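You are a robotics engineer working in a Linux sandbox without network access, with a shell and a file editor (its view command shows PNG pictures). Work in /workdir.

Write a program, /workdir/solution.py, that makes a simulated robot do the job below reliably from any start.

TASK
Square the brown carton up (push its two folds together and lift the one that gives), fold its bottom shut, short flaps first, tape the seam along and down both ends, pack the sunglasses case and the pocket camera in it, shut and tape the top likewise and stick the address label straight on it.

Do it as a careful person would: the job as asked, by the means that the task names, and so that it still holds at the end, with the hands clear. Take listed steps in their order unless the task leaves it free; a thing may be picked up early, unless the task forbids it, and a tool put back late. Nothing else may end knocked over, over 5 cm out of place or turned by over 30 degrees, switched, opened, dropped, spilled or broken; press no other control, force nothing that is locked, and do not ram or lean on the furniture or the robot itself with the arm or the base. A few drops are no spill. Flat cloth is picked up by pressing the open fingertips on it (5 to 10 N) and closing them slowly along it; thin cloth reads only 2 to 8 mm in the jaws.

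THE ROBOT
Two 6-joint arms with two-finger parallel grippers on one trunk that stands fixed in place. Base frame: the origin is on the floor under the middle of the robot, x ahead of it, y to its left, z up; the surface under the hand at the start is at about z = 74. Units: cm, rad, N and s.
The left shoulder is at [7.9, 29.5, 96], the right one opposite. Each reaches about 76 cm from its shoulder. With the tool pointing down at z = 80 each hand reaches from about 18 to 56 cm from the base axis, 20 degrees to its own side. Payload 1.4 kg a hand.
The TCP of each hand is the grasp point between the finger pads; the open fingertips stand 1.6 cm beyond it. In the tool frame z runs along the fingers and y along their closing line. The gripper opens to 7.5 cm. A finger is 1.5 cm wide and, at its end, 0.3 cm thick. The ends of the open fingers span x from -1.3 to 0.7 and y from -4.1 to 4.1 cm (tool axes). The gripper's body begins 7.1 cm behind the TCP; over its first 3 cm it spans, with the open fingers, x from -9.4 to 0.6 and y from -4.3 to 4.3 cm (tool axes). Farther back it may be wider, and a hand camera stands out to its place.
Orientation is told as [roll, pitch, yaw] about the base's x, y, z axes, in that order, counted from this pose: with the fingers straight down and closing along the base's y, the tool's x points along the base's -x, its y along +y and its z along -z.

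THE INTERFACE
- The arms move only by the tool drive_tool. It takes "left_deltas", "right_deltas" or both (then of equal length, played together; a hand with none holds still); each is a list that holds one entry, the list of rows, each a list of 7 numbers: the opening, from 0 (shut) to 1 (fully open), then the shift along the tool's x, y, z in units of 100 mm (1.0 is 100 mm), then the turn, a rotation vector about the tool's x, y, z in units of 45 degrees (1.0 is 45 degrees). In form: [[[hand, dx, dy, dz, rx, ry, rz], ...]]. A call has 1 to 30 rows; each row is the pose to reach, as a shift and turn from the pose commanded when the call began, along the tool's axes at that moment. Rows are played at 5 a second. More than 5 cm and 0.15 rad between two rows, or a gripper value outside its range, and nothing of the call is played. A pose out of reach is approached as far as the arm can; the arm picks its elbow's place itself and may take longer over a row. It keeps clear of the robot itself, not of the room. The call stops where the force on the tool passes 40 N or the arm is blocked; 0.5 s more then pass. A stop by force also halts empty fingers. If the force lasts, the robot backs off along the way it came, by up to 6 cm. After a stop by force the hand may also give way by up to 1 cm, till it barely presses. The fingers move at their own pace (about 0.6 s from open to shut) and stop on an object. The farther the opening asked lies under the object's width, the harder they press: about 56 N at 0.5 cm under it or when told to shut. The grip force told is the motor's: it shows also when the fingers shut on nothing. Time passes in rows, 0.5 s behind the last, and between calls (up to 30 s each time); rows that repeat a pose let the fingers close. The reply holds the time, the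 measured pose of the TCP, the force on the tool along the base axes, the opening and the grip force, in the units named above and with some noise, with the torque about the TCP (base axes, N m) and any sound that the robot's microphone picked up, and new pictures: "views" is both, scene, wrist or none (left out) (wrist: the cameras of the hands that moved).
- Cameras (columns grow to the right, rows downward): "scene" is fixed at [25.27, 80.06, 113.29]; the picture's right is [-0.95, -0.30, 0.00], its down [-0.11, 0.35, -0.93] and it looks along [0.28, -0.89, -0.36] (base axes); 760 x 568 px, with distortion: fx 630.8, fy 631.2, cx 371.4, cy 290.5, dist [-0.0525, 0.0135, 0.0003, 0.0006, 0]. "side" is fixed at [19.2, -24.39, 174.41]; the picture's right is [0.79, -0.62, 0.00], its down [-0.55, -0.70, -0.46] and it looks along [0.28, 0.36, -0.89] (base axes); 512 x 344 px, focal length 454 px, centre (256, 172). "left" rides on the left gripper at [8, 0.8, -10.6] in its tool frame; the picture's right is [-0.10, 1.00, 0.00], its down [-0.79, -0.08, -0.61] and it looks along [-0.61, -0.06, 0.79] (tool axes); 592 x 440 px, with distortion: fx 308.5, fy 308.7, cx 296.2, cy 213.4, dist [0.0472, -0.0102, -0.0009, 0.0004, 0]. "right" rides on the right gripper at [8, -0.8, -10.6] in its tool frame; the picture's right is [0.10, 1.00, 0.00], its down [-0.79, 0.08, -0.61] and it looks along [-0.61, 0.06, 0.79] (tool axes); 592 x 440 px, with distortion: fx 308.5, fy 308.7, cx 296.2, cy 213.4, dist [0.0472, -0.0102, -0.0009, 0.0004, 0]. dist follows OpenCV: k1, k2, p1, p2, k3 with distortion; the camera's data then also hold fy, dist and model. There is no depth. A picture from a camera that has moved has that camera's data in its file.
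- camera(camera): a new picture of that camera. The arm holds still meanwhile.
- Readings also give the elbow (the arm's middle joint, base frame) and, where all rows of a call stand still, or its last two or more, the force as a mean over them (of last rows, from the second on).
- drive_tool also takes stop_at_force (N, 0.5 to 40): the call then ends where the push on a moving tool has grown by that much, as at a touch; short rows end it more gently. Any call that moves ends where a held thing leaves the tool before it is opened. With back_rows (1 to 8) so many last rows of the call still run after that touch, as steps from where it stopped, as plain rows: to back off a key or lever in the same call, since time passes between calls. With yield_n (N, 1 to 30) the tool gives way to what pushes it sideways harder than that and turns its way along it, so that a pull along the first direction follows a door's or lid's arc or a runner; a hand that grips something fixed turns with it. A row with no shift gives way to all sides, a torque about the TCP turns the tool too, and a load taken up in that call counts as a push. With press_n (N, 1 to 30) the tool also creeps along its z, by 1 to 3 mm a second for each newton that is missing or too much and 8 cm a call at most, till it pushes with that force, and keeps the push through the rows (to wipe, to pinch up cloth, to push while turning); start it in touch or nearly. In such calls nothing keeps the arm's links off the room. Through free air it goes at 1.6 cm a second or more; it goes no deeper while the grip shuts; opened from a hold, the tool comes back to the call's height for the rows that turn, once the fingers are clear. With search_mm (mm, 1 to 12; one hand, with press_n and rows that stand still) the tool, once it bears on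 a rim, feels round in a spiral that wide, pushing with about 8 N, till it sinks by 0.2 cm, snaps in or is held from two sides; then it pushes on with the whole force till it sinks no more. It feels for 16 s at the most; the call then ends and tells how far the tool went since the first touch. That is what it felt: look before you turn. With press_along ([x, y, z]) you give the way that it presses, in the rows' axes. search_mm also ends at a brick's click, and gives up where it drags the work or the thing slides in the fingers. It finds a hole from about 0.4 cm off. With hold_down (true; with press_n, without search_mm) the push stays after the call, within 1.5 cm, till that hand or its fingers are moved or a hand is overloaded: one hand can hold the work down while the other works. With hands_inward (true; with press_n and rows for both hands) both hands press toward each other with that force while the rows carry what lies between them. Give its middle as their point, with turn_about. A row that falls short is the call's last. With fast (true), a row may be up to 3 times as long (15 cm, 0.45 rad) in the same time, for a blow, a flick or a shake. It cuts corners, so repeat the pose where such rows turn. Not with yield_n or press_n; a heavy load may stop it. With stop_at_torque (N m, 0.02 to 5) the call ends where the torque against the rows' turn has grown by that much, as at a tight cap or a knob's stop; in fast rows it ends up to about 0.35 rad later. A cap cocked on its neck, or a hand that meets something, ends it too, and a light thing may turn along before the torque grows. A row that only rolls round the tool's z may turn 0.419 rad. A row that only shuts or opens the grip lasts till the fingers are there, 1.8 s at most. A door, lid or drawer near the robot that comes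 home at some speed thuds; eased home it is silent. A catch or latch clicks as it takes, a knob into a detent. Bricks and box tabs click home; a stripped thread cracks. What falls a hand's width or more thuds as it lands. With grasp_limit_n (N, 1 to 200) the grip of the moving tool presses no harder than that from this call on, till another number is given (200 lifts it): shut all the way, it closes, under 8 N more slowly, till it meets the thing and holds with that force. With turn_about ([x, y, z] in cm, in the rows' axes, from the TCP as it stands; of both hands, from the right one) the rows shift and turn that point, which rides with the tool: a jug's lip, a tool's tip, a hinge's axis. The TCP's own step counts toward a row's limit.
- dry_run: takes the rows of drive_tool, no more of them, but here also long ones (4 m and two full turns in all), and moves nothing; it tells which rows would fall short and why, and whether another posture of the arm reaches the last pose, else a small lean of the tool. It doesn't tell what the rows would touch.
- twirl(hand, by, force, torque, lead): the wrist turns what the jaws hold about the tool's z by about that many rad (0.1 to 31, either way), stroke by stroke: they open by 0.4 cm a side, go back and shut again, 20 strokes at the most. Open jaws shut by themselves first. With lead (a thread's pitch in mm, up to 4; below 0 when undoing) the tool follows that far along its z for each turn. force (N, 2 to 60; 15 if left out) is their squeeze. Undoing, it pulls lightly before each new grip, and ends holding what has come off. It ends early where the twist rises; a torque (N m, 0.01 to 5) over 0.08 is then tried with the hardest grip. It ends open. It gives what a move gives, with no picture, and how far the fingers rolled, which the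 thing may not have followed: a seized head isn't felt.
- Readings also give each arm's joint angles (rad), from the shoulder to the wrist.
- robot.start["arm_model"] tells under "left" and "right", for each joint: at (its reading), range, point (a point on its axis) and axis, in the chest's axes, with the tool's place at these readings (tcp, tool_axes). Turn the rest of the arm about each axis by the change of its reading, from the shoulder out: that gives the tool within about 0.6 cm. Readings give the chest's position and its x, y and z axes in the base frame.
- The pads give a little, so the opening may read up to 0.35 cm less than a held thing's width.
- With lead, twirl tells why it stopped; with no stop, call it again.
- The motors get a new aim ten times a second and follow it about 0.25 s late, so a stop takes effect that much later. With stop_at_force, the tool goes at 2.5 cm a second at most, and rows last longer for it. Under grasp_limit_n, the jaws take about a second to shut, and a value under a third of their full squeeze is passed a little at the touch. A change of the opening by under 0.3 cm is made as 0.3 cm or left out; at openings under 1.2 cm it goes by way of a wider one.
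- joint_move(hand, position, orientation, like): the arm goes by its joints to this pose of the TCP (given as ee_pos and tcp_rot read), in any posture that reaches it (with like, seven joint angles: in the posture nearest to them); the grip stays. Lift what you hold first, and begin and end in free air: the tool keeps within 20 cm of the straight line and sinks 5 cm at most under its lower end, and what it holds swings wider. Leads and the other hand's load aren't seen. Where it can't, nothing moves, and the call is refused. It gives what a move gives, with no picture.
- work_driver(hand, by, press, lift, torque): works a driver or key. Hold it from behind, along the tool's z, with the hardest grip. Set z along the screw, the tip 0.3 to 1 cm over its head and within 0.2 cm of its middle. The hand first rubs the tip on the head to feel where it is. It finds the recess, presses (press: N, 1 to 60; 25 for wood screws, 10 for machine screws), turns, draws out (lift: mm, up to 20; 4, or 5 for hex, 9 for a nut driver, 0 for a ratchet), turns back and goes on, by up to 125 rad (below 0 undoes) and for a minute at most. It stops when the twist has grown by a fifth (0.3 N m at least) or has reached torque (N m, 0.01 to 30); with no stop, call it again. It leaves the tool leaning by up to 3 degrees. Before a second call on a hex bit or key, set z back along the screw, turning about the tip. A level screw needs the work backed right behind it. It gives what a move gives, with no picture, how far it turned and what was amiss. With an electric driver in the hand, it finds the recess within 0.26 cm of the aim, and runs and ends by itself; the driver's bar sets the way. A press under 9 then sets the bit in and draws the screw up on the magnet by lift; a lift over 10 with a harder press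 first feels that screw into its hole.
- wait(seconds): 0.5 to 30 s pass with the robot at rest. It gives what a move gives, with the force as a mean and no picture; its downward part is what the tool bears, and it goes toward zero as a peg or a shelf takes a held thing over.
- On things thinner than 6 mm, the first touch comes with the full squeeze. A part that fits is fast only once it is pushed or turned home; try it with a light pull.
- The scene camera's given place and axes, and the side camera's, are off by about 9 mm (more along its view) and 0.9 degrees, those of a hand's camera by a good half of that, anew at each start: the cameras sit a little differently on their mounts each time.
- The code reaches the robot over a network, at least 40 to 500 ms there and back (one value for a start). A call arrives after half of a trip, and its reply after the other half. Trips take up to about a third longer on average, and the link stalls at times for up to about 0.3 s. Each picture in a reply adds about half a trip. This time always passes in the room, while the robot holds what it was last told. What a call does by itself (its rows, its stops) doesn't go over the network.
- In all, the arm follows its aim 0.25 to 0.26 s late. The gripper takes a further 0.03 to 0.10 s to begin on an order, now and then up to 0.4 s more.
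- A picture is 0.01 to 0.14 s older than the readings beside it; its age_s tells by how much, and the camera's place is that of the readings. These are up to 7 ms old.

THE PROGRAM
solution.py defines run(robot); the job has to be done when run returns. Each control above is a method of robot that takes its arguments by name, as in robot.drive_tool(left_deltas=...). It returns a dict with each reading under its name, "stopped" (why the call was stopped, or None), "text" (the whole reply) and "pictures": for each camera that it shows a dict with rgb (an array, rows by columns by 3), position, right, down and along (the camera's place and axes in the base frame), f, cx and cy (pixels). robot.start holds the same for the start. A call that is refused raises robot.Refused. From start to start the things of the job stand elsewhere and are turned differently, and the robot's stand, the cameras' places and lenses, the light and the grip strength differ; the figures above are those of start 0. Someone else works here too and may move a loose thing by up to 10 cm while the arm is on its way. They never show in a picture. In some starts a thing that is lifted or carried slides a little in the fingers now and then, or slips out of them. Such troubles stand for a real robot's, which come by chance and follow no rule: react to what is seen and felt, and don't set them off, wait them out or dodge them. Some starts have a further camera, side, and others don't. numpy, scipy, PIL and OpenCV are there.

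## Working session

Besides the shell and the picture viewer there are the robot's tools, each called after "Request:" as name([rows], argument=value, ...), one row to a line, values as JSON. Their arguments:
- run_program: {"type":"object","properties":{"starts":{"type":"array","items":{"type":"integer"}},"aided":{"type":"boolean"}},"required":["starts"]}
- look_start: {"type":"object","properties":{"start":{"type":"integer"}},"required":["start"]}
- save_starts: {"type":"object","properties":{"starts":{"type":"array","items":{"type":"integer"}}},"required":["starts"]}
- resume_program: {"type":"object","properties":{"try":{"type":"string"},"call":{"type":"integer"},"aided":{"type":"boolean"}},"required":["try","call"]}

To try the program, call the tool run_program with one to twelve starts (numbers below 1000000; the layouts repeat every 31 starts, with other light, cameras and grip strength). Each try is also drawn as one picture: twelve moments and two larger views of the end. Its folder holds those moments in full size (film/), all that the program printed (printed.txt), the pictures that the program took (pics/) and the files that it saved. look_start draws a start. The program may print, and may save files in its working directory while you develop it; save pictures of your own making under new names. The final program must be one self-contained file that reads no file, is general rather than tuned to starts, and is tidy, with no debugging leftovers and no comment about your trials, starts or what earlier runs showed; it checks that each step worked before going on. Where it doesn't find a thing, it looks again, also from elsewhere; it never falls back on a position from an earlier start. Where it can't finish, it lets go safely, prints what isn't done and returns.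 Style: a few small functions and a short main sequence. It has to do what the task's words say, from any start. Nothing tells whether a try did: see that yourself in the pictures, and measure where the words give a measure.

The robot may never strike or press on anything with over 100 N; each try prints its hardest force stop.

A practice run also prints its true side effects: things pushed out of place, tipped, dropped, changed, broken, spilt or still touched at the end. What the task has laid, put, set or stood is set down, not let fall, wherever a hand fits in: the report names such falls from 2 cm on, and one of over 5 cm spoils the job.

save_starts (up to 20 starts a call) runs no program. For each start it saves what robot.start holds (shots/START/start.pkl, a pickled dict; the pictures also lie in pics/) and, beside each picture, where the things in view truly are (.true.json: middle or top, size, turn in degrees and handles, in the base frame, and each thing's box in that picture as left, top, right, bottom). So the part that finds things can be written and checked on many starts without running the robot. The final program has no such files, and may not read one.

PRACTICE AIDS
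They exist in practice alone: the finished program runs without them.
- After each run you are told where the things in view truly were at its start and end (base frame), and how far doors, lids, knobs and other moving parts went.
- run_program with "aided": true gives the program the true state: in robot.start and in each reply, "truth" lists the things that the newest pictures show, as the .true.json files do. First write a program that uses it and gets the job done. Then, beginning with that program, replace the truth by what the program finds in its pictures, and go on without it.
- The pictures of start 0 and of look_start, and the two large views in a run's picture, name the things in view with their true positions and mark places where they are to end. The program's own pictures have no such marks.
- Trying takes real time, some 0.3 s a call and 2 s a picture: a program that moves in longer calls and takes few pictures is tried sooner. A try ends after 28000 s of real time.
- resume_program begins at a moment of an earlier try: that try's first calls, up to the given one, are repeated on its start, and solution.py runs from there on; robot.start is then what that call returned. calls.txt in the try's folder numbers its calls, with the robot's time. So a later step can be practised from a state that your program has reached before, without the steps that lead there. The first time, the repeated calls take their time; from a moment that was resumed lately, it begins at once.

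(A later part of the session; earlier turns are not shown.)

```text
truly, parts that move: brown carton front bottom flap turns from 90 (shut) to 0 (open) degrees: 0 at the start, -1.5 to 90.4 on the way, 90 at the end; brown carton left bottom flap turns from 90 (shut) to 0 (open) degrees: 0 at the start, 0 to 147 on the way, 89.7 at the end; brown carton back bottom flap turns from 90 (shut) to 0 (open) degrees: 0 at the start, -19.6 to 90.3 on the way, 90 at the end; brown carton right bottom flap turns from 90 (shut) to 0 (open) degrees: -0 at the start, -0.1 to 147.5 on the way, 89.7 at the end; brown carton left wall turns from 90 (shut) to 0 (open) degrees: 2 at the start, 2 to 135 on the way, 89.7 at the end; brown carton back wall turns from 90 (shut) to 0 (open) degrees: 178 at the start, 45 to 178 on the way, 90.3 at the end; brown carton right wall turns from 90 (shut) to 0 (open) degrees: 2 at the start, 2 to 135 on the way, 89.7 at the end; brown carton left top flap turns from 90 (shut) to 0 (open) degrees: 0 at the start, 0 to 138.2 on the way, 89.9 at the end
The carton is packed, taped and labelled.

start 275: the program ran to its end; ended at 1508 s after 968 calls; force stops 0; side effects: none; picture: runs/097_start275/film.png
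truly, at the start (base frame, cm): brown carton middle [46.1, 19.8, 74.2], turned -90.0 degrees; sunglasses case middle [38.5, -19.0, 77.1], turned -107.0 degrees; brown carton inside top [41.7, 19.8, 81.3], turned -90.0 degrees; pocket camera middle [30.6, -16.6, 76.9], turned -107.0 degrees; address label middle [49.8, -22.4, 82.7], turned -107.0 degrees; brown carton left bottom flap middle [37.9, 22.8, 74.8], turned to 0.0 degrees (shut 90.0, open 0.0); brown carton front bottom flap middle [37.5, 19.8, 74.2], turned to 0.0 degrees (shut 90.0, open 0.0); brown carton left wall middle [46.1, 22.8, 74.8], turned to 2.0 degrees (shut 90.0, open 0.0); lost property board middle [42.8, -20.3, 74.6], turned -107.0 degrees; brown carton back bottom flap middle [37.5, 5.8, 75.1], turned to 0.0 degrees (shut 90.0, open 0.0); brown carton right bottom flap middle [37.9, 2.8, 74.4], turned to -0.0 degrees (shut 90.0, open 0.0); brown carton back wall middle [46.2, 5.8, 75.1], turned to 178.0 degrees (shut 90.0, open 0.0); label feeder middle [52.3, -23.2, 78.9], turned -107.0 degrees; brown carton left top flap middle [54.4, 22.8, 74.8], turned to 0.0 degrees (shut 90.0, open 0.0); brown carton right wall middle [46.2, 2.8, 74.4], turned to 2.0 degrees (shut 90.0, open 0.0); brown carton front top flap middle [54.8, 19.8, 74.2], turned to 0.0 degrees (shut 90.0, open 0.0)
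truly, at the end (base frame, cm): brown carton middle [45.2, 0.3, 79.2], turned -132.0 degrees; sunglasses case middle [37.3, 8.2, 76.6], turned 47.0 degrees; brown carton inside top [39.8, 5.1, 74.8], turned -132.0 degrees; pocket camera middle [43.6, 3.5, 76.4], turned 48.0 degrees; address label middle [41.2, 3.8, 84.5], turned -41.0 degrees; brown carton back top flap middle [37.1, 7.5, 84.3], turned to 90.2 degrees (shut 90.0, open 0.0); brown carton right top flap middle [35.4, 0.2, 83.9], turned to 90.0 degrees (shut 90.0, open 0.0); brown carton back wall middle [34.5, 9.9, 79.2], turned to 90.4 degrees (shut 90.0, open 0.0); brown carton left top flap middle [44.3, 10.0, 83.9], turned to 90.0 degrees (shut 90.0, open 0.0); brown carton front top flap middle [42.5, 2.7, 84.3], turned to 90.3 degrees (shut 90.0, open 0.0); brown carton right wall middle [33.0, -2.4, 79.2], turned to 89.6 degrees (shut 90.0, open 0.0); brown carton left wall middle [46.6, 12.7, 79.2], turned to 89.6 degrees (shut 90.0, open 0.0); brown carton back bottom flap middle [37.1, 7.5, 74.2], turned to 90.0 degrees (shut 90.0, open 0.0); lost property board middle [42.8, -20.3, 74.6], turned -107.0 degrees; brown carton left bottom flap middle [44.3, 10.0, 74.5], turned to 89.7 degrees (shut 90.0, open 0.0); brown carton front bottom flap middle [42.5, 2.7, 74.2], turned to 90.0 degrees (shut 90.0, open 0.0)
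truly, parts that move: brown carton left bottom flap turns from 90 (shut) to 0 (open) degrees: 0 at the start, 0 to 147.3 on the way, 89.7 at the end; brown carton front bottom flap turns from 90 (shut) to 0 (open) degrees: 0 at the start, -4.2 to 90.4 on the way, 90 at the end; brown carton left wall turns from 90 (shut) to 0 (open) degrees: 2 at the start, 2 to 135 on the way, 89.6 at the end; brown carton back bottom flap turns from 90 (shut) to 0 (open) degrees: 0 at the start, -6 to 90.3 on the way, 90 at the end; brown carton right bottom flap turns from 90 (shut) to 0 (open) degrees: -0 at the start, -0 to 147.3 on the way, 89.7 at the end; brown carton back wall turns from 90 (shut) to 0 (open) degrees: 178 at the start, 45 to 178 on the way, 90.4 at the end; brown carton left top flap turns from 90 (shut) to 0 (open) degrees: 0 at the start, 0 to 138.2 on the way, 90 at the end; brown carton right wall turns from 90 (shut) to 0 (open) degrees: 2 at the start, 2 to 135 on the way, 89.6 at the end
pack_camera: the fingers did not get round the camera
The carton is packed, taped and labelled.

start 276: the program ran to its end; ended at 1991 s after 963 calls; force stops 0; side effects: none; picture: runs/097_start276/film.png
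truly, at the start (base frame, cm): brown carton middle [44.3, 16.4, 74.2], turned -90.0 degrees; sunglasses case middle [37.7, -19.9, 77.1], turned -93.0 degrees; brown carton inside top [39.9, 16.4, 81.3], turned -90.0 degrees; pocket camera middle [29.4, -19.5, 76.9], turned -93.0 degrees; address label middle [49.4, -20.5, 82.7], turned -93.0 degrees; brown carton front bottom flap middle [35.7, 16.3, 74.2], turned to 0.0 degrees (shut 90.0, open 0.0); brown carton left bottom flap middle [36.1, 19.3, 74.8], turned to 0.0 degrees (shut 90.0, open 0.0); brown carton back bottom flap middle [35.8, 2.3, 75.1], turned to 0.0 degrees (shut 90.0, open 0.0); brown carton right bottom flap middle [36.2, -0.7, 74.4], turned to -0.0 degrees (shut 90.0, open 0.0); brown carton left wall middle [44.3, 19.4, 74.8], turned to 2.0 degrees (shut 90.0, open 0.0); brown carton back wall middle [44.4, 2.4, 75.1], turned to 178.0 degrees (shut 90.0, open 0.0); brown carton right wall middle [44.5, -0.6, 74.4], turned to 2.0 degrees (shut 90.0, open 0.0); brown carton left top flap middle [52.6, 19.5, 74.8], turned to 0.0 degrees (shut 90.0, open 0.0); brown carton front top flap middle [53.0, 16.5, 74.2], turned to 0.0 degrees (shut 90.0, open 0.0); brown carton back top flap middle [53.1, 2.5, 75.1], turned to 0.0 degrees (shut 90.0, open 0.0); brown carton right top flap middle [52.7, -0.5, 74.4], turned to -0.0 degrees (shut 90.0, open 0.0)
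truly, at the end (base frame, cm): brown carton middle [44.7, -0.4, 79.2], turned -130.0 degrees; sunglasses case middle [36.8, 7.6, 76.6], turned 48.0 degrees; brown carton inside top [39.2, 4.3, 74.8], turned -130.0 degrees; pocket camera middle [42.2, 2.7, 76.4], turned 49.0 degrees; address label middle [40.6, 2.7, 84.5], turned -39.0 degrees; brown carton back top flap middle [36.4, 6.6, 84.3], turned to 90.2 degrees (shut 90.0, open 0.0); brown carton right top flap middle [34.9, -0.8, 83.9], turned to 89.9 degrees (shut 90.0, open 0.0); brown carton back wall middle [33.7, 8.9, 79.2], turned to 90.4 degrees (shut 90.0, open 0.0); brown carton left top flap middle [43.5, 9.3, 83.9], turned to 89.9 degrees (shut 90.0, open 0.0); brown carton right wall middle [32.5, -3.5, 79.2], turned to 89.6 degrees (shut 90.0, open 0.0); brown carton front top flap middle [41.9, 1.9, 84.3], turned to 90.3 degrees (shut 90.0, open 0.0); brown carton left wall middle [45.8, 12.0, 79.2], turned to 89.6 degrees (shut 90.0, open 0.0); brown carton back bottom flap middle [36.4, 6.6, 74.2], turned to 90.0 degrees (shut 90.0, open 0.0); lost property board middle [42.2, -20.1, 74.6], turned -93.0 degrees; brown carton left bottom flap middle [43.5, 9.3, 74.5], turned to 89.7 degrees (shut 90.0, open 0.0); blue tape gun middle [38.4, 37.5, 78.1], turned 4.0 degrees
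truly, parts that move: brown carton front bottom flap turns from 90 (shut) to 0 (open) degrees: 0 at the start, 0 to 90.4 on the way, 90 at the end; brown carton left bottom flap turns from 90 (shut) to 0 (open) degrees: 0 at the start, 0 to 146.8 on the way, 89.7 at the end; brown carton back bottom flap turns from 90 (shut) to 0 (open) degrees: 0 at the start, -24.3 to 90.3 on the way, 90 at the end; brown carton right bottom flap turns from 90 (shut) to 0 (open) degrees: -0 at the start, -0 to 148.2 on the way, 89.7 at the end; brown carton left wall turns from 90 (shut) to 0 (open) degrees: 2 at the start, 2 to 135 on the way, 89.6 at the end; brown carton back wall turns from 90 (shut) to 0 (open) degrees: 178 at the start, 45 to 178 on the way, 90.4 at the end; brown carton right wall turns from 90 (shut) to 0 (open) degrees: 2 at the start, 2 to 135 on the way, 89.6 at the end; brown carton left top flap turns from 90 (shut) to 0 (open) degrees: 0 at the start, 0 to 138.2 on the way, 89.9 at the end
The carton is packed, taped and labelled.

start 277: the program ran to its end; ended at 1940 s after 955 calls; force stops 0; side effects: none; picture: runs/097_start277/film.png
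truly, at the start (base frame, cm): brown carton middle [38.1, 20.6, 74.2], turned -58.0 degrees; sunglasses case middle [37.4, -23.5, 77.1], turned -75.0 degrees; brown carton inside top [34.3, 18.3, 81.3], turned -58.0 degrees; pocket camera middle [29.4, -25.6, 76.9], turned -75.0 degrees; address label middle [48.8, -20.5, 82.7], turned -75.0 degrees; brown carton front bottom flap middle [30.7, 16.1, 74.2], turned to 0.0 degrees (shut 90.0, open 0.0); brown carton left bottom flap middle [29.5, 18.9, 74.8], turned to 0.0 degrees (shut 90.0, open 0.0); brown carton back bottom flap middle [38.1, 4.2, 75.1], turned to 0.0 degrees (shut 90.0, open 0.0); brown carton left wall middle [36.5, 23.2, 74.8], turned to 2.0 degrees (shut 90.0, open 0.0); brown carton right bottom flap middle [40.0, 1.8, 74.4], turned to -0.0 degrees (shut 90.0, open 0.0); brown carton back wall middle [45.4, 8.7, 75.1], turned to 178.0 degrees (shut 90.0, open 0.0); brown carton right wall middle [47.0, 6.1, 74.4], turned to 2.0 degrees (shut 90.0, open 0.0); brown carton left top flap middle [43.5, 27.5, 74.8], turned to 0.0 degrees (shut 90.0, open 0.0); brown carton front top flap middle [45.4, 25.1, 74.2], turned to 0.0 degrees (shut 90.0, open 0.0); brown carton back top flap middle [52.8, 13.2, 75.1], turned to 0.0 degrees (shut 90.0, open 0.0); brown carton right top flap middle [54.0, 10.5, 74.4], turned to -0.0 degrees (shut 90.0, open 0.0)
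truly, at the end (base frame, cm): brown carton middle [44.1, -3.8, 79.2], turned -130.0 degrees; sunglasses case middle [36.2, 3.7, 76.6], turned 50.0 degrees; brown carton inside top [38.6, 0.8, 74.8], turned -130.0 degrees; pocket camera middle [41.9, -0.7, 76.4], turned 51.0 degrees; address label middle [40.3, -0.8, 84.5], turned -40.0 degrees; brown carton right top flap middle [34.3, -4.2, 83.9], turned to 90.0 degrees (shut 90.0, open 0.0); brown carton back top flap middle [35.8, 3.1, 84.3], turned to 90.2 degrees (shut 90.0, open 0.0); brown carton right wall middle [32.0, -7.0, 79.2], turned to 89.6 degrees (shut 90.0, open 0.0); brown carton back wall middle [33.0, 5.4, 79.2], turned to 90.4 degrees (shut 90.0, open 0.0); brown carton left top flap middle [42.8, 5.9, 83.9], turned to 90.0 degrees (shut 90.0, open 0.0); brown carton front top flap middle [41.3, -1.5, 84.3], turned to 90.3 degrees (shut 90.0, open 0.0); brown carton left wall middle [45.1, 8.6, 79.2], turned to 89.6 degrees (shut 90.0, open 0.0); brown carton back bottom flap middle [35.8, 3.1, 74.2], turned to 90.0 degrees (shut 90.0, open 0.0); lost property board middle [41.8, -22.4, 74.6], turned -75.0 degrees; brown carton left bottom flap middle [42.8, 5.9, 74.5], turned to 89.7 degrees (shut 90.0, open 0.0); label feeder middle [51.4, -19.9, 78.9], turned -75.0 degrees
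truly, parts that move: brown carton front bottom flap turns from 90 (shut) to 0 (open) degrees: 0 at the start, 0 to 90.4 on the way, 90 at the end; brown carton left bottom flap turns from 90 (shut) to 0 (open) degrees: 0 at the start, 0 to 147.1 on the way, 89.7 at the end; brown carton back bottom flap turns from 90 (shut) to 0 (open) degrees: 0 at the start, -14.8 to 90.3 on the way, 90 at the end; brown carton left wall turns from 90 (shut) to 0 (open) degrees: 2 at the start, 2 to 135 on the way, 89.6 at the end; brown carton right bottom flap turns from 90 (shut) to 0 (open) degrees: -0 at the start, -0 to 149.1 on the way, 89.7 at the end; brown carton back wall turns from 90 (shut) to 0 (open) degrees: 178 at the start, 45 to 178 on the way, 90.4 at the end; brown carton right wall turns from 90 (shut) to 0 (open) degrees: 2 at the start, 2 to 135 on the way, 89.6 at the end; brown carton left top flap turns from 90 (shut) to 0 (open) degrees: 0 at the start, 0 to 138.2 on the way, 90 at the end
The carton is packed, taped and labelled.

start 278: the program ran to its end; ended at 2062 s after 1004 calls; force stops 1, the hardest at 54 N; side effects: none; picture: runs/097_start278/film.png
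truly, at the start (base frame, cm): brown carton middle [51.9, 10.0, 74.2], turned -95.0 degrees; sunglasses case middle [55.3, -28.4, 77.1], turned -88.0 degrees; brown carton inside top [47.5, 10.4, 81.3], turned -95.0 degrees; pocket camera middle [47.0, -28.7, 76.9], turned -88.0 degrees; address label middle [67.1, -28.0, 82.7], turned -88.0 degrees; brown carton back bottom flap middle [42.0, -3.1, 75.1], turned to 0.0 degrees (shut 90.0, open 0.0); brown carton front bottom flap middle [43.3, 10.8, 74.2], turned to 0.0 degrees (shut 90.0, open 0.0); brown carton left bottom flap middle [44.0, 13.8, 74.8], turned to 0.0 degrees (shut 90.0, open 0.0); brown carton right bottom flap middle [42.1, -6.1, 74.4], turned to -0.0 degrees (shut 90.0, open 0.0); brown carton back wall middle [50.6, -3.9, 75.1], turned to 178.0 degrees (shut 90.0, open 0.0); brown carton left wall middle [52.2, 13.0, 74.8], turned to 2.0 degrees (shut 90.0, open 0.0); brown carton right wall middle [50.3, -6.9, 74.4], turned to 2.0 degrees (shut 90.0, open 0.0); brown carton back top flap middle [59.2, -4.7, 75.1], turned to 0.0 degrees (shut 90.0, open 0.0); brown carton left top flap middle [60.4, 12.2, 74.8], turned to 0.0 degrees (shut 90.0, open 0.0); brown carton front top flap middle [60.5, 9.2, 74.2], turned to 0.0 degrees (shut 90.0, open 0.0); blue tape gun middle [52.0, 30.4, 78.1], turned -1.0 degrees
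truly, at the end (base frame, cm): brown carton middle [50.5, -4.5, 79.2], turned -134.0 degrees; sunglasses case middle [43.0, 3.8, 76.6], turned 47.0 degrees; brown carton inside top [45.4, 0.5, 74.8], turned -134.0 degrees; pocket camera middle [48.2, -1.4, 76.4], turned 46.0 degrees; address label middle [46.7, -0.6, 84.5], turned -43.0 degrees; brown carton right top flap middle [40.7, -4.2, 83.9], turned to 89.9 degrees (shut 90.0, open 0.0); brown carton back top flap middle [42.7, 3.0, 84.3], turned to 90.2 degrees (shut 90.0, open 0.0); brown carton right wall middle [38.2, -6.7, 79.2], turned to 89.5 degrees (shut 90.0, open 0.0); brown carton back wall middle [40.2, 5.5, 79.2], turned to 90.5 degrees (shut 90.0, open 0.0); brown carton front top flap middle [48.0, -2.0, 84.3], turned to 90.3 degrees (shut 90.0, open 0.0); brown carton left top flap middle [50.0, 5.2, 83.9], turned to 89.9 degrees (shut 90.0, open 0.0); brown carton back bottom flap middle [42.7, 3.0, 74.2], turned to 90.0 degrees (shut 90.0, open 0.0); brown carton left wall middle [52.5, 7.8, 79.2], turned to 89.5 degrees (shut 90.0, open 0.0); brown carton front bottom flap middle [48.0, -2.0, 74.2], turned to 90.0 degrees (shut 90.0, open 0.0); brown carton left bottom flap middle [50.0, 5.2, 74.5], turned to 89.7 degrees (shut 90.0, open 0.0)
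truly, parts that move: brown carton back bottom flap turns from 90 (shut) to 0 (open) degrees: 0 at the start, -19.7 to 90.3 on the way, 90 at the end; brown carton front bottom flap turns from 90 (shut) to 0 (open) degrees: 0 at the start, -2.5 to 90.3 on the way, 90 at the end; brown carton left bottom flap turns from 90 (shut) to 0 (open) degrees: 0 at the start, 0 to 148.4 on the way, 89.7 at the end; brown carton right bottom flap turns from 90 (shut) to 0 (open) degrees: -0 at the start, -0 to 148.1 on the way, 89.7 at the end; brown carton back wall turns from 90 (shut) to 0 (open) degrees: 178 at the start, 45 to 178 on the way, 90.5 at the end; brown carton left wall turns from 90 (shut) to 0 (open) degrees: 2 at the start, 2 to 135 on the way, 89.5 at the end; brown carton right wall turns from 90 (shut) to 0 (open) degrees: 2 at the start, 2 to 135 on the way, 89.5 at the end; brown carton back top flap turns from 90 (shut) to 0 (open) degrees: 0 at the start, -2.2 to 90.3 on the way, 90.2 at the end
square_up: stopped in row 6 (left hand): the force on the tool passed its limit at 54 N (the readings are from after the stop); the commanded pose is now the measured one
tape_seam: the tape gun has slid in the jaws
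The carton is packed, taped and labelled.
```

```bash
cd /workdir; cat src/e_packing.py
```

```text
# ---------------------------------------------------------------- packing

PACKING_TILT = -13    # lifts the hand's camera clear of the short flap
GRIP_HEIGHT = 0.9    # of the fingertips over the item's underside


def item_grip(job, name, item, blocks):
    """A deep, square grip across an item, near to the hand's tilt in the carton, and how easily the hand gets there."""
    hand = job.rig.right

    def way(flip, lean, sideways, along, higher):
        R = item.R @ turn(Y, sideways) @ tool(flip, lean)
        height = GRIP_HEIGHT + higher - SIZES[name][2] / 2 + abs(sideways) / 25
        return Way(item.at(0, -along * sind(flip) * SIZES[name][1], height) + abs(sideways) / 50 * R[:, 2], R, WIDE)

    def ease(flip, lean, sideways, along, higher):
        grip = way(flip, lean, sideways, along, higher)
        reach = hand.joints(grip.shifted(3 * Z))[1] / 3
        if reach < 0:
            return reach - 10
        balls = hand.balls(grip)
        room = clearance(np.vstack([balls + (0, 0, up, 0) for up in (0.3, 2, 4, 6)]), blocks)
        return min(reach, room / 0.5, 1.5 - abs(sideways) / 16 - higher)
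    options = itertools.product((90, -90), (PACKING_TILT, -5, 3), (0, -8, 8, -16, 16), (0.1, 0.22, 0.05), (0, 0.4))
    option = easiest(sorted(options, key=lambda option: 2 * option[1] + abs(option[2])), ease)
    return way(*option), ease(*option)


def handy_place(job, name, blocks):
    """The nearest place that an item can be slid to, and gripped at."""
    item, half = job.loose[name], SIZES[name] / 2 - 0.5
    rim = np.vstack([beads(item.at(x, -half[1]), item.at(x, half[1]), 0.5, 6) for x in (-half[0], half[0])])

    def overhang(shift):
        return max(abs(job.tray.local(item.p + shift)[:2]) - TRAY[:2]) if item.p[2] - half[2] > TRAY_TOP else -10

    def ease(shift):
        room = min(clearance(rim + np.r_[share * shift, 0], blocks) for share in (0.3, 0.6, 1))
        if room < min(1, clearance(rim, blocks)) or overhang(shift) > max(-2, overhang(ZERO)):
            return -100
        return item_grip(job, name, Frame(item.p + shift, item.R), blocks)[1] / (1 if shift.any() else 0.6)
    shifts = [item.R @ (x, y, 0) for x, y in itertools.product(np.arange(-15, 16, 2.5), (0, -3, 3, -6, 6, -9, 9))]
    return Frame(item.p + easiest([(shift,) for shift in sorted(shifts, key=norm)], ease)[0], item.R)


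def slide_item(job, name, place, blocks):
    """Press the fingertips on an item, behind its middle so that it does not tip, and draw it along as far as they stay on it."""
    hand, item = job.rig.right, job.loose[name]
    forward = unit(place.p - item.p)
    points = np.linspace(item.p - 0.5 * forward, place.p - 0.3 * forward, int(norm(place.p - item.p) / 3) + 2) + (SIZES[name][2] / 2 - 0.3) * Z

    def path(aside, roll):
        tools = [tool(heading(item.p - shoulder(hand.side)) + aside, lean, roll) for lean in range(10, 56, 5)]
        ways = [easiest([(Way(p, R, 0),) for R in tools], lambda way: hand.ease([way.shifted(-Z)], blocks))[0] for p in points]
        return [ways[0].shifted(1.5 * Z - back * ways[0].R[:, 2]) for back in (7, 1)] + ways
    over, near, *ways = path(*easiest(itertools.product((0, 15, -15, 30, -30), (-90, 90)), lambda *option: hand.ease(path(*option), blocks)))
    job.note("slide", name, item.local(place.p), hand.ease([over, near, *ways], blocks), ways[0].R[:, 2], ways[0].R[:, 0], ways[-1].R[:, 2])
    approach(job, {hand: over}, 98)
    hand.settle(near)
    hand.settle(ways[0].shifted(0.4 * Z), step=1)
    for way in [ways[0].shifted(-0.6 * Z), ways[0].pushing(-9 * Z), *(way.pushing(3 * forward - 9 * Z) for way in ways[1:])]:
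        hand.move(way, step=1, hold=1)
        job.note("slid", job.where(name))
        if norm(hand.miss(firmly=True)) > 2:
            break
    hand.back_off(5 * Z - 3 * hand.R[:, 2])
    withdraw(job, hand)


def with_flaps_up(box):
    return box.moved(z=(FLAP - HIGH) / 2), CARTON + (1, 1, FLAP / 2 + 0.5)


def in_carton(box, x, height, lean, grip=0.0):
    """The fingertips over the carton's floor, with the wrist leaning back from the far wall."""
    return Way(box.at(x, 2, BOARD + height - HIGH), box.R @ turn(Y, -lean) @ tool(-90, PACKING_TILT), grip)


def packing_spot(job):
    """The free place nearest to the work spot where the right hand gets at the items and fits down into the carton."""
    hand = job.rig.right
    grips = [item_grip(job, name, handy_place(job, name, blocks), blocks)[0]
             for name, blocks in (("case", job.blocks("case")), ("camera", job.blocks("case", "camera")))]

    def ease(spot):
        if not job.is_free(spot, 4.5, 1.5):
            return -100
        box = spot.moved(z=HIGH + BOARD)
        ways = [in_carton(box, *way) for way in ((0.5, 1.5, 9), (0.5, 8, 8), (3.3, 1, 15), (5, 5.5, 18), (-1.2, 2.5, 6))]
        return min(*(hand.joints(way)[1] / 4 for way in ways), *(max(0.7, clearance(hand.balls(grip), [with_flaps_up(box)]) / 0.5) for grip in grips))
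    shifts = sorted(itertools.product((2, 0, -2, -4, -6), range(10, -12, -2), (25, 35, 45, 55)), key=lambda shift: norm((shift - vec(0, 0, 35)) / (1, 1, 4)))
    spot, = easiest([(level(*job.spot.at(dx, dy), yaw),) for dx, dy, yaw in shifts], ease)
    job.note("spot", spot.p - job.spot.p, spot.yaw, ease(spot))
    return spot


def grip_item(job, name):
    """Take an item in the jaws, first sliding it to where it can be gripped. Tells the grip."""
    hand, blocks = job.rig.right, [*job.blocks(name), with_flaps_up(job.carton)]
    for slides_left in (3, 2, 1, 0):
        item, place = job.find_loose(name), handy_place(job, name, blocks)
        if place.near(item, 1, 1) or not slides_left:
            break
        slide_item(job, name, place, blocks)
        job.loose[name] = place
    grip, ease = item_grip(job, name, item, blocks)
    job.note("grip", name, ease, item.local(grip.p), item.R.T @ grip.R[:, 2])
    expect(ease > -0.5, f"the hand does not get at the {name}")
    approach(job, {hand: above(hand, grip, grip.p[2] + 8)}, 98)
    grip = grip.shifted(job.last_look(hand, name, item).p - item.p)
    hand.settle(grip.shifted(3.5 * Z))
    for up in (1.3, 0):
        hand.move(grip.shifted(up * Z), step=1.2, hold=1, steer=0.3)
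        job.note("round", job.where(name))
        expect(abs(hand.miss()).max() < 1.7, f"the fingers did not get round the {name}")
    hand.set_jaws(0, grasp_limit_n=30)
    job.note("gripped", job.where(name))
    expect(hand.holds(SIZES[name][0], 0.8) or hand.holds(SIZES[name][2], 1.1), f"the {name} is not in the jaws")
    return grip.jaws(0)


def way_into_carton(hand, box):
    return [*(above(hand, in_carton(box, 0.5, 10, 8), TABLE + HIGH + up) for up in (FLAP + 7, 4)), in_carton(box, 0.7, 8, 8)]


def lower_item(job, name, x, lean):
    """Bring an item down to the carton's floor, holding it so lightly at the end that it lies down level."""
    hand, (over, *ways) = job.rig.right, way_into_carton(job.rig.right, job.carton)
    job.rig.travel({hand: over})
    hand.settle(over)
    job.note("over")
    for way, squeeze in zip(ways + [in_carton(job.carton, x, GRIP_HEIGHT + up, lean) for up in (4.4, 1.4, 0.2)], (30, 30, 30, 30, 7)):
        hand.move(way, step=1.2, hold=2, steer=0.3, grasp_limit_n=squeeze)
        job.note("down", job.where(name))
        expect(hand.miss()[2] > -2.2, f"the {name} did not go down into the carton")


def leave_carton(job):
    hand = job.rig.right
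    hand.move(*(way.jaws(None) for way in way_into_carton(hand, job.carton)[::-1] if way.p[2] > hand.p[2] - 1), step=2)


def lay_back(job, grip):
    hand = job.rig.right
    job.rig.travel({hand: above(hand, grip, 98)})
    hand.move(above(hand, grip, grip.p[2] + 8), grip.shifted(3 * Z), grip, step=2, hold=1)


def fallen(job, name, grip):
    """Where to look for an item that has slipped out of the jaws."""
    hand = job.rig.right
    return job.resting_at(name, level(*hand.p, job.loose[name].yaw + heading(hand.R[:, 1]) - heading(grip.R[:, 1])))


def pack(job, name, x, lean):
    """Set an item down on the carton's floor. If it does not get there, lay it back."""
    hand, box = job.rig.right, job.find_upright()
    grip, width = grip_item(job, name), hand.opening
    try:
        hand.move(grip.shifted(3 * Z), above(hand, grip, grip.p[2] + 8), above(hand, grip, 98), step=2.5)
        lower_item(job, name, x, lean)
    except Trouble:
        over_carton = (abs(box.local(hand.p)) < CARTON)[:2].all()
        if hand.holds(width, 1):
            if over_carton:
                leave_carton(job)
            lay_back(job, grip)
            raise
        if not over_carton:
            job.loose[name] = fallen(job, name, grip)
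            raise
    hand.set_jaws(min(width, SIZES[name][0]) + 0.7)
    del job.loose[name]
    job.note("released", job.where(name))
    hand.move(in_carton(box, x, max(5.5, hand.p[2] - TABLE), lean, None), step=2)
    hand.set_jaws(2, grasp_limit_n=FULL_GRIP)
    leave_carton(job)
    withdraw(job, hand)


def pack_case(job):
    if "case" in job.loose:
        pack(job, "case", 0.5, 10)


def draw_case_aside(job):
    """Draw the case to the near wall, to make room for the camera."""
    hand, box = job.rig.right, job.find_upright()
    over, *ways = way_into_carton(hand, box)
    approach(job, {hand: over}, 98)
    places = ((1.5, 5.5, 10), (4.8, 5.5, 20), (4.8, 2.5, 20), (-1.2, 2.5, 6), (-0.5, 5.5, 6))
    hand.move(*ways, *(in_carton(box, *place) for place in places), step=1.2)
    job.note("slid", job.where("case"))
    leave_carton(job)
    withdraw(job, hand)


def pack_camera(job):
    if "camera" in job.loose:
        draw_case_aside(job)
        pack(job, "camera", 3.3, 17)
```

View /workdir/runs/097_start279/film.png

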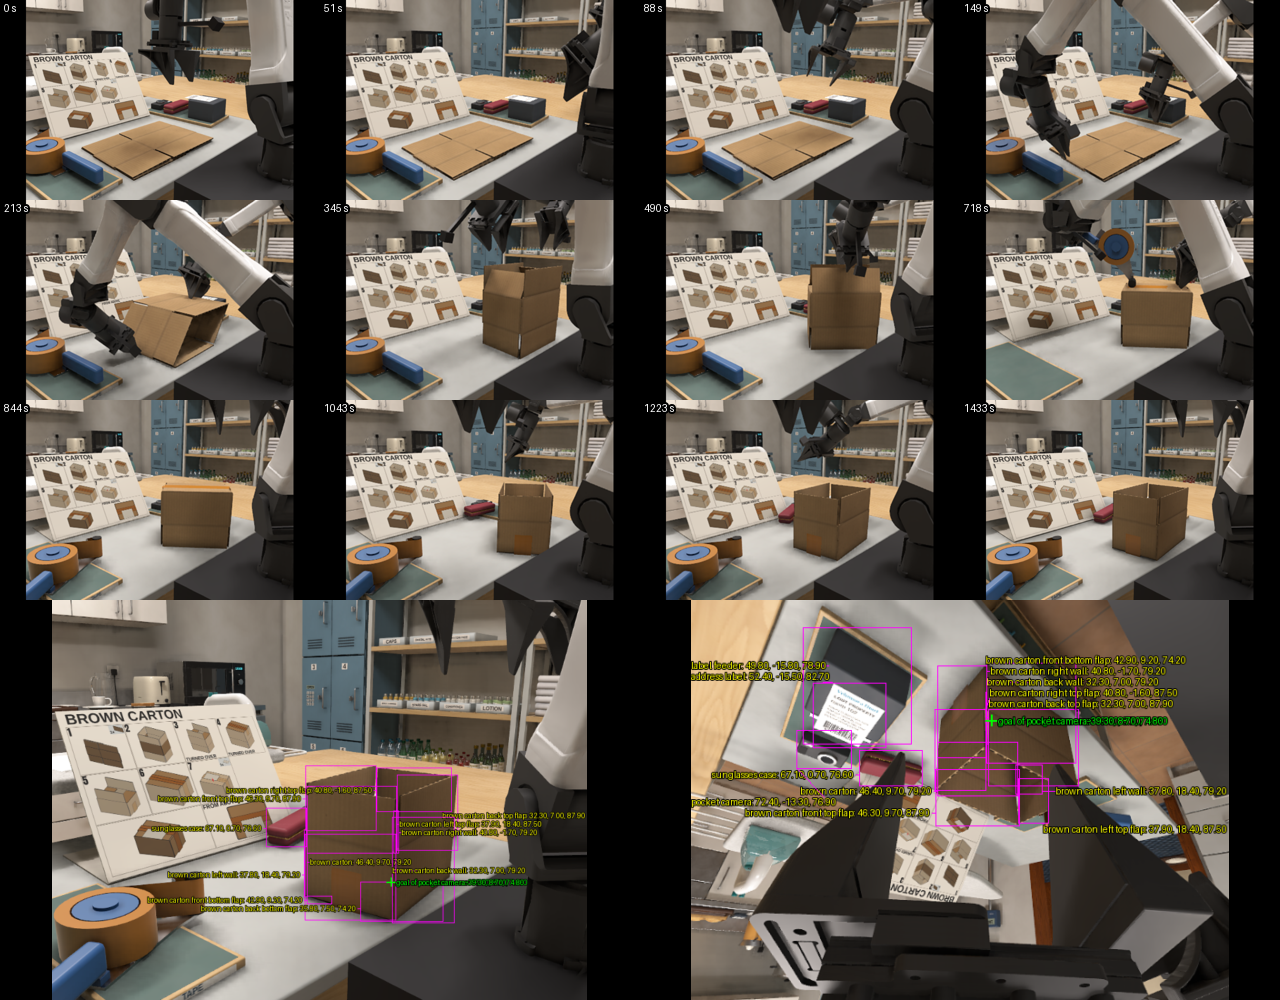

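View /workdir/runs/097_start310/film.png

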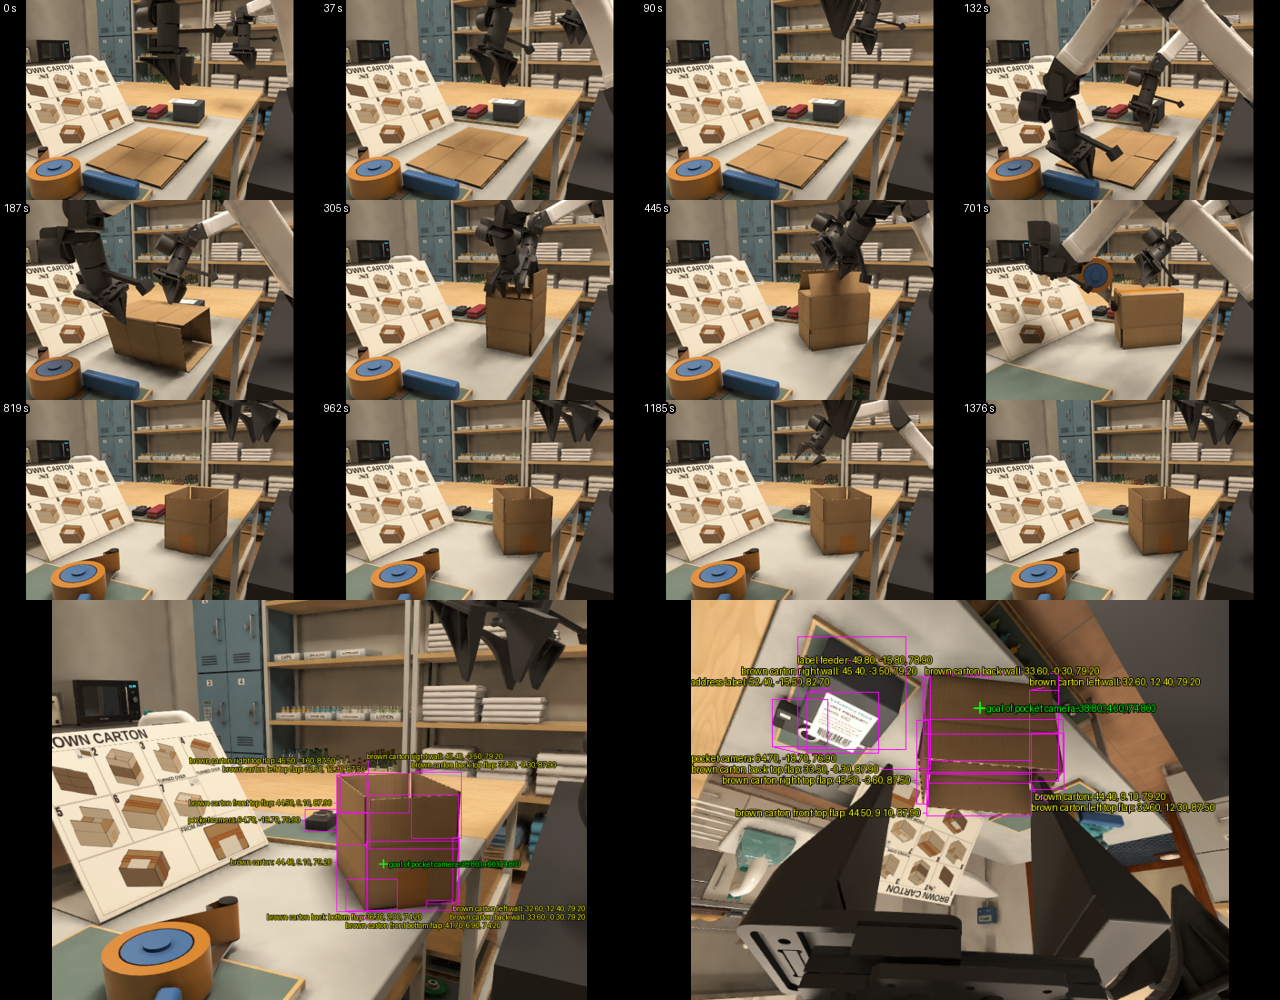

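```bash
cd /workdir; cat dev/replay; echo ----; cat dev/rp; echo ----; cat dev/mk; echo ----; cat dev/x9.py; echo ----; cat dev/harness.py; tail -5 runs/097_start310/calls.txt | cut -c1-600
```

```text
#!/usr/bin/env python3
# replay run: feeds a dev run's recorded replies to solution.py, as a smoke test
import sys,glob,pickle,json,runpy,cv2,numpy as np,time
d=glob.glob('/workdir/runs/'+sys.argv[1])[0]; R={}
f=open(d+'/replies.pkl','rb')
while True:
    try: k,r=pickle.load(f); r.pop('truth',0); R[k]=r
    except EOFError: break
def pic(p): return dict(json.load(open(p[:-4]+'.json')),rgb=cv2.imread(p)[:,:,::-1])
P=sorted(glob.glob(d+'/pics/*.png')); first=[p for p in P if p.split('/')[-1].startswith('000')]; P=[p for p in P if p not in first]
class Robot:
    class Refused(Exception): pass
    n=0; start=pickle.load(open(f"/workdir/shots/{d.split('start')[-1]}/start.pkl",'rb'))
    def __getattr__(s,name):
        def call(**kw):
            s.n+=1
            while s.n in R and (name=='camera')==('left_ee_pos' in R[s.n]):
                print('out of step at',s.n,name)
                if name!='camera': s.n-=1; return s.last
                s.n+=1
            if s.n not in R: raise s.Refused('end of record')
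            r=dict(R[s.n])
            if name=='camera': r['pictures']={kw['camera']:pic(P.pop(0))}
            else: s.last=r
            return r
        return call
r=Robot(); runpy.run_path('/workdir/solution.py')['run'](r); print(r.n,'of',len(R))
----
#!/usr/bin/env python3
# rp run a b : readings of calls a..b
import sys,glob,pickle,numpy as np
np.set_printoptions(precision=1,suppress=True)
f=open(sorted(glob.glob(f'/workdir/runs/{sys.argv[1]}*'))[-1]+'/replies.pkl','rb')
while True:
    try: n,r=pickle.load(f)
    except EOFError: break
    if int(sys.argv[2])<=n<=int(sys.argv[3]) and 'left_ee_pos' in r:
        T={t['name']:t for t in r.get('truth') or []}; c=T.get('brown carton',{})
        print(n,*[f"{h[0]}{np.array(r[h+'_ee_pos'])}F{np.array(r[h+'_contact_force']).round()}w{r[h+'_gripper_width']}" for h in ('left','right')],c.get('centre'),c.get('yaw'),c.get('tilt'),[round(t['now']) for k,t in sorted(T.items()) if 'top flap' in k],r.get('heard') or '')
----
#!/usr/bin/env python3
# mk exp.py [run_prefix call]  -> solution.py (dev build)
import sys,glob,pickle,base64
s=''.join(open(f).read() for f in sorted(glob.glob('/workdir/src/*.py')))+open('/workdir/dev/harness.py').read()
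def stream(run,name):
    f=open(sorted(glob.glob(f'/workdir/runs/{run}*'))[-1]+'/'+name,'rb')
    while True:
        try: yield pickle.load(f)
        except EOFError: return
if len(sys.argv)>2:
    L=[(next(r['clock'] for k,r in stream(run,'replies.pkl') if k==int(n)),next(st for st in stream(run,'state.pkl') if st[0]==int(n))) for run,n in zip(sys.argv[2::2],sys.argv[3::2])]
    s=s.replace('RESUME = None','RESUME = '+repr(base64.b64encode(pickle.dumps(L)).decode()))
import os
s=s.replace('QUIET = ()','QUIET = '+repr(tuple(os.environ.get('Q','').split(',')))+'; UNTIL = '+os.environ.get('U','0'))
compile(s,'s','exec')
open('/workdir/solution.py','w').write(s+open('/workdir/dev/'+sys.argv[1]).read())
----
STEPS = [(survey,), (square_up,), (stand_up, 'job.spot', 'FLAP'), (fold_short_flaps,), (lambda job: 0,), (fold_long_flaps,), (turn_gun,), (tape_seam,),
         (slide_carton, 'job.spot.moved(4, 2)'), (lay_on_side,), (stand_up, 'job.spot', '0.5'), (drag_to, 'packing_spot(job)'), (pack_case,), (pack_camera,), (drag_to, 'job.spot', '3'), (fold_short_flaps,),
         (lambda job: 0,), (fold_long_flaps,), (tape_seam,), (return_gun,), (make_way_for_label,), (place_label,), (press_label,)]
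def experiment(job):
    while job.done < (UNTIL or len(STEPS)):
        f, *a = STEPS[job.done]; job.done += 1; a = [eval(x, globals(), dict(job=job)) for x in a]
        attempt(job, f, *a)
        job.note('== ' + f.__name__)
----

# ======== dev harness
import builtins, pickle, base64, traceback
np.set_printoptions(precision=1, suppress=True, linewidth=250)
RESUME = None
QUIET = ()
def print(*a, **k):
    s = ' '.join(' '.join(f'{x:.2f}'.rstrip('0').rstrip('.') if isinstance(x, float) else str(x) for x in a).split()).replace('[ ', '[')
    with open('out.txt', 'a') as f: builtins.print(s, file=f)
def enc(o):
    if isinstance(o, tuple) and hasattr(o, '_fields'): return ('@', type(o).__name__, [enc(x) for x in o])
    if isinstance(o, dict): return {k: enc(v) for k, v in o.items()}
    if isinstance(o, (list, tuple)): return type(o)(enc(x) for x in o)
    return o
def dec(o):
    if isinstance(o, tuple) and len(o) == 3 and isinstance(o[0], str) and o[0] == '@': return globals()[o[1]](*[dec(x) for x in o[2]])
    if isinstance(o, dict): return {k: dec(v) for k, v in o.items()}
    if isinstance(o, (list, tuple)): return type(o)(dec(x) for x in o)
    return o
_call = Rig.call
def call(self, name, **kw):
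    r = _call(self, name, **kw); self.n += 1
    self.T.update({t['name']: t for t in r.get('truth') or []}); self.fresh = {t['name'] for t in r.get('truth') or []}
    if r.get('stopped') or 'out of reach' in r['text']: print(f'[{self.n}] STOP', r.get('stopped'), [l[:150] for l in r['text'].split('\n') if 'out of reach' in l])
    if r.get('heard') and r['heard'] != 'rip': print(f'[{self.n}] heard', r['heard'])
    if 'left_ee_pos' in r: self.last = r
    if not MOCK:
        with open('replies.pkl', 'ab') as f: pickle.dump((self.n, {k: v for k, v in r.items() if k != 'pictures'}), f)
        job = self.job
        with open('state.pkl', 'ab') as f: pickle.dump((self.n, enc(dict(T=self.T, hands=[{k: v for k, v in vars(h).items() if k != 'rig'} for h in self.hands], job={k: v for k, v in vars(job).items() if k not in ('rig', 'pictures')}))), f)
    return r
Rig.call = call; Rig.n = 0; Rig.last = {}; Rig.fresh = (); Rig.T = {}; MOCK = False
def brief(T):
    c = T.get('brown carton'); o = []
    if c: o.append(f"C{c['centre']}y{c['yaw']:.0f}t{c['tilt']}".replace(' ', ''))
    for n, t in sorted(T.items()):
        if 'now' in t and abs(t['now']) > 0.5 and n.split()[2:] not in (['back', 'wall'], ['right', 'wall']): o.append(''.join(w[0] for w in n.split()[2:]) + f"={t['now']:.0f}")
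    return ' '.join(o)
def note(self, tag, *a):
    g = self.rig
    if MOCK or tag in QUIET: return
    if tag == 'roll': return print(f'[{g.n}]', *a, gunerr(g), brief(g.T).split()[0], 'RIP' * ('rip' in (g.last.get('heard') or '')))
    print(f'[{g.n}]', tag, *a, *[f"{h.name[0].upper()}{h.p}e{h.way.p - h.p}" + (f'w{h.opening}' if h.way.grip == 0 and h.opening > 0.05 else '') for h in g.hands if not (resting(h) or h.aside)], gunerr(g), brief(g.T), 'RIP' * ('rip' in (g.last.get('heard') or '')))
def gunerr(g):
    h = g.left
    if norm(h.point) < 10 or 'blue tape gun' not in g.fresh: return ''
    return f"g{np.array(g.T['blue tape gun']['centre']) - (h.p - h.R @ GUN_AXES @ ROLLER)}"
def wall(T, k): return np.array(T['brown carton' + k]['centre'])
NAMES = {'case': 'sunglasses case', 'camera': 'pocket camera', 'label': 'address label', 'tape gun': 'blue tape gun'}
def true_frame(T, what):
    if what in NAMES: t = T[NAMES[what]]; return level(*t['centre'], t['yaw'] + 90 * (what != 'tape gun'))
    if what == 'tray': return true_frame(T, 'case').moved(4.5)
    if what == 'lying carton': t = T['brown carton']; return level(*t['centre'], t['yaw'] + 90)
    if abs(wall(T, '')[2] - wall(T, ' back wall')[2]) > 7: return level(*(wall(T, '') + wall(T, ' back wall')) / 2, wrap(T['brown carton']['yaw'] + 90, 180))
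    a, b = wall(T, ' left wall'), wall(T, ' right wall'); return level(*(a + b) / 2, wrap(heading(a - b) - 90, 180))
class TrueJob(Job):
    note = note
    def __init__(s, robot):
        pic = dict(position=[0, 0, 0], right=X, down=Y, along=Z)
        fake = type('F', (), dict(start=dict(pictures=dict(left=pic, right=pic), **{n + k: v for n in ('left', 'right') for k, v in (('_ee_pos', [30, 0, 100]), ('_tcp_rot', [0, 0, 0]), ('_gripper_width', 7.5))})))
        Job.__init__(s, fake if RESUME else robot); s.rig.robot = robot; s.rig.job = s; s.rig.T = {t['name']: t for t in robot.start.get('truth') or []}; s.gauge = ZERO; s.done = 0
        if RESUME:
            s.rig.n, st = min(pickle.loads(base64.b64decode(RESUME)), key=lambda r: abs(r[0] - robot.start['clock']))[1]; st = dec(st); s.rig.T = {**st['T'], **s.rig.T}; vars(s).update(st['job'])
            for h, d in zip(s.rig.hands, st['hands']): vars(h).update(d)
    def seen(s, what, frame, numbers, share, views, model):
        try:
            t = true_frame(s.rig.T, what)
            if what == 'lying carton' and not s.gauge.any(): s.gauge = frame.p - t.p
            err = f'err{(frame.p - t.p - s.gauge)[:2]}{wrap(frame.yaw - t.yaw, 180):.0f}'
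        except KeyError: err = ''
        if 'seen' not in QUIET or share < 0.6: print(f'[{s.rig.n}] seen', what, frame.p[:2], round(frame.yaw), np.round(numbers) if len(numbers) else '', f'q{share * 100:.0f}', err)
        ims = []
        for v in views:
            P = model(frame, *numbers); E = v.edges(P, 3); im = v.rgb.copy()
            for p, w in zip(v.project(E.mix @ corners_of(P)), E.weight): cv2.circle(im, tuple(np.int32(np.clip(p, -999, 999) * 16).tolist()), 22, (0, 255, 0) if w > 0 else (255, 0, 0), -1, cv2.LINE_AA, 4)
            ims.append(im)
        with open('views.pkl', 'ab') as f: pickle.dump((s.rig.n, what, enc(frame), numbers, share, dict(s.rig.T), [dict(jpg=cv2.imencode('.png', v.rgb)[1], camera=enc(v.camera), focal=v.focal, centre=v.centre, grey=v.hand.grey) for v in views]), f)
        cv2.imwrite(f'seen_{s.rig.n:03}.jpg', np.hstack(ims)[:, :, ::-1])
    def where(s, name):
        t = s.rig.T.get(NAMES[name]); return f"{t['centre']}y{t['yaw']:.0f}t{t['tilt']}" if t else ''
    def lab(s):
        t = s.rig.T.get('address label'); return f"{t['centre']} y{t['yaw']} t{t['tilt']} {t.get('foot_top_z')}" if t else ''
    def snap(s, *names):
        for c in names: s.rig.call('camera', camera=c)
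def run(robot):
    job = TrueJob(robot)
    try: experiment(job)
    except Exception: print(' | '.join(traceback.format_exc().split('\n')[-7:][::-1]))
def step(job, f, *a):
    f(job, *a); job.note('== ' + f.__name__)
789 1367.5 s drive_tool
790 1368.8 s drive_tool
791 1370.4 s drive_tool
792 1372.3 s drive_tool
793 1376.4 s drive_tool
```

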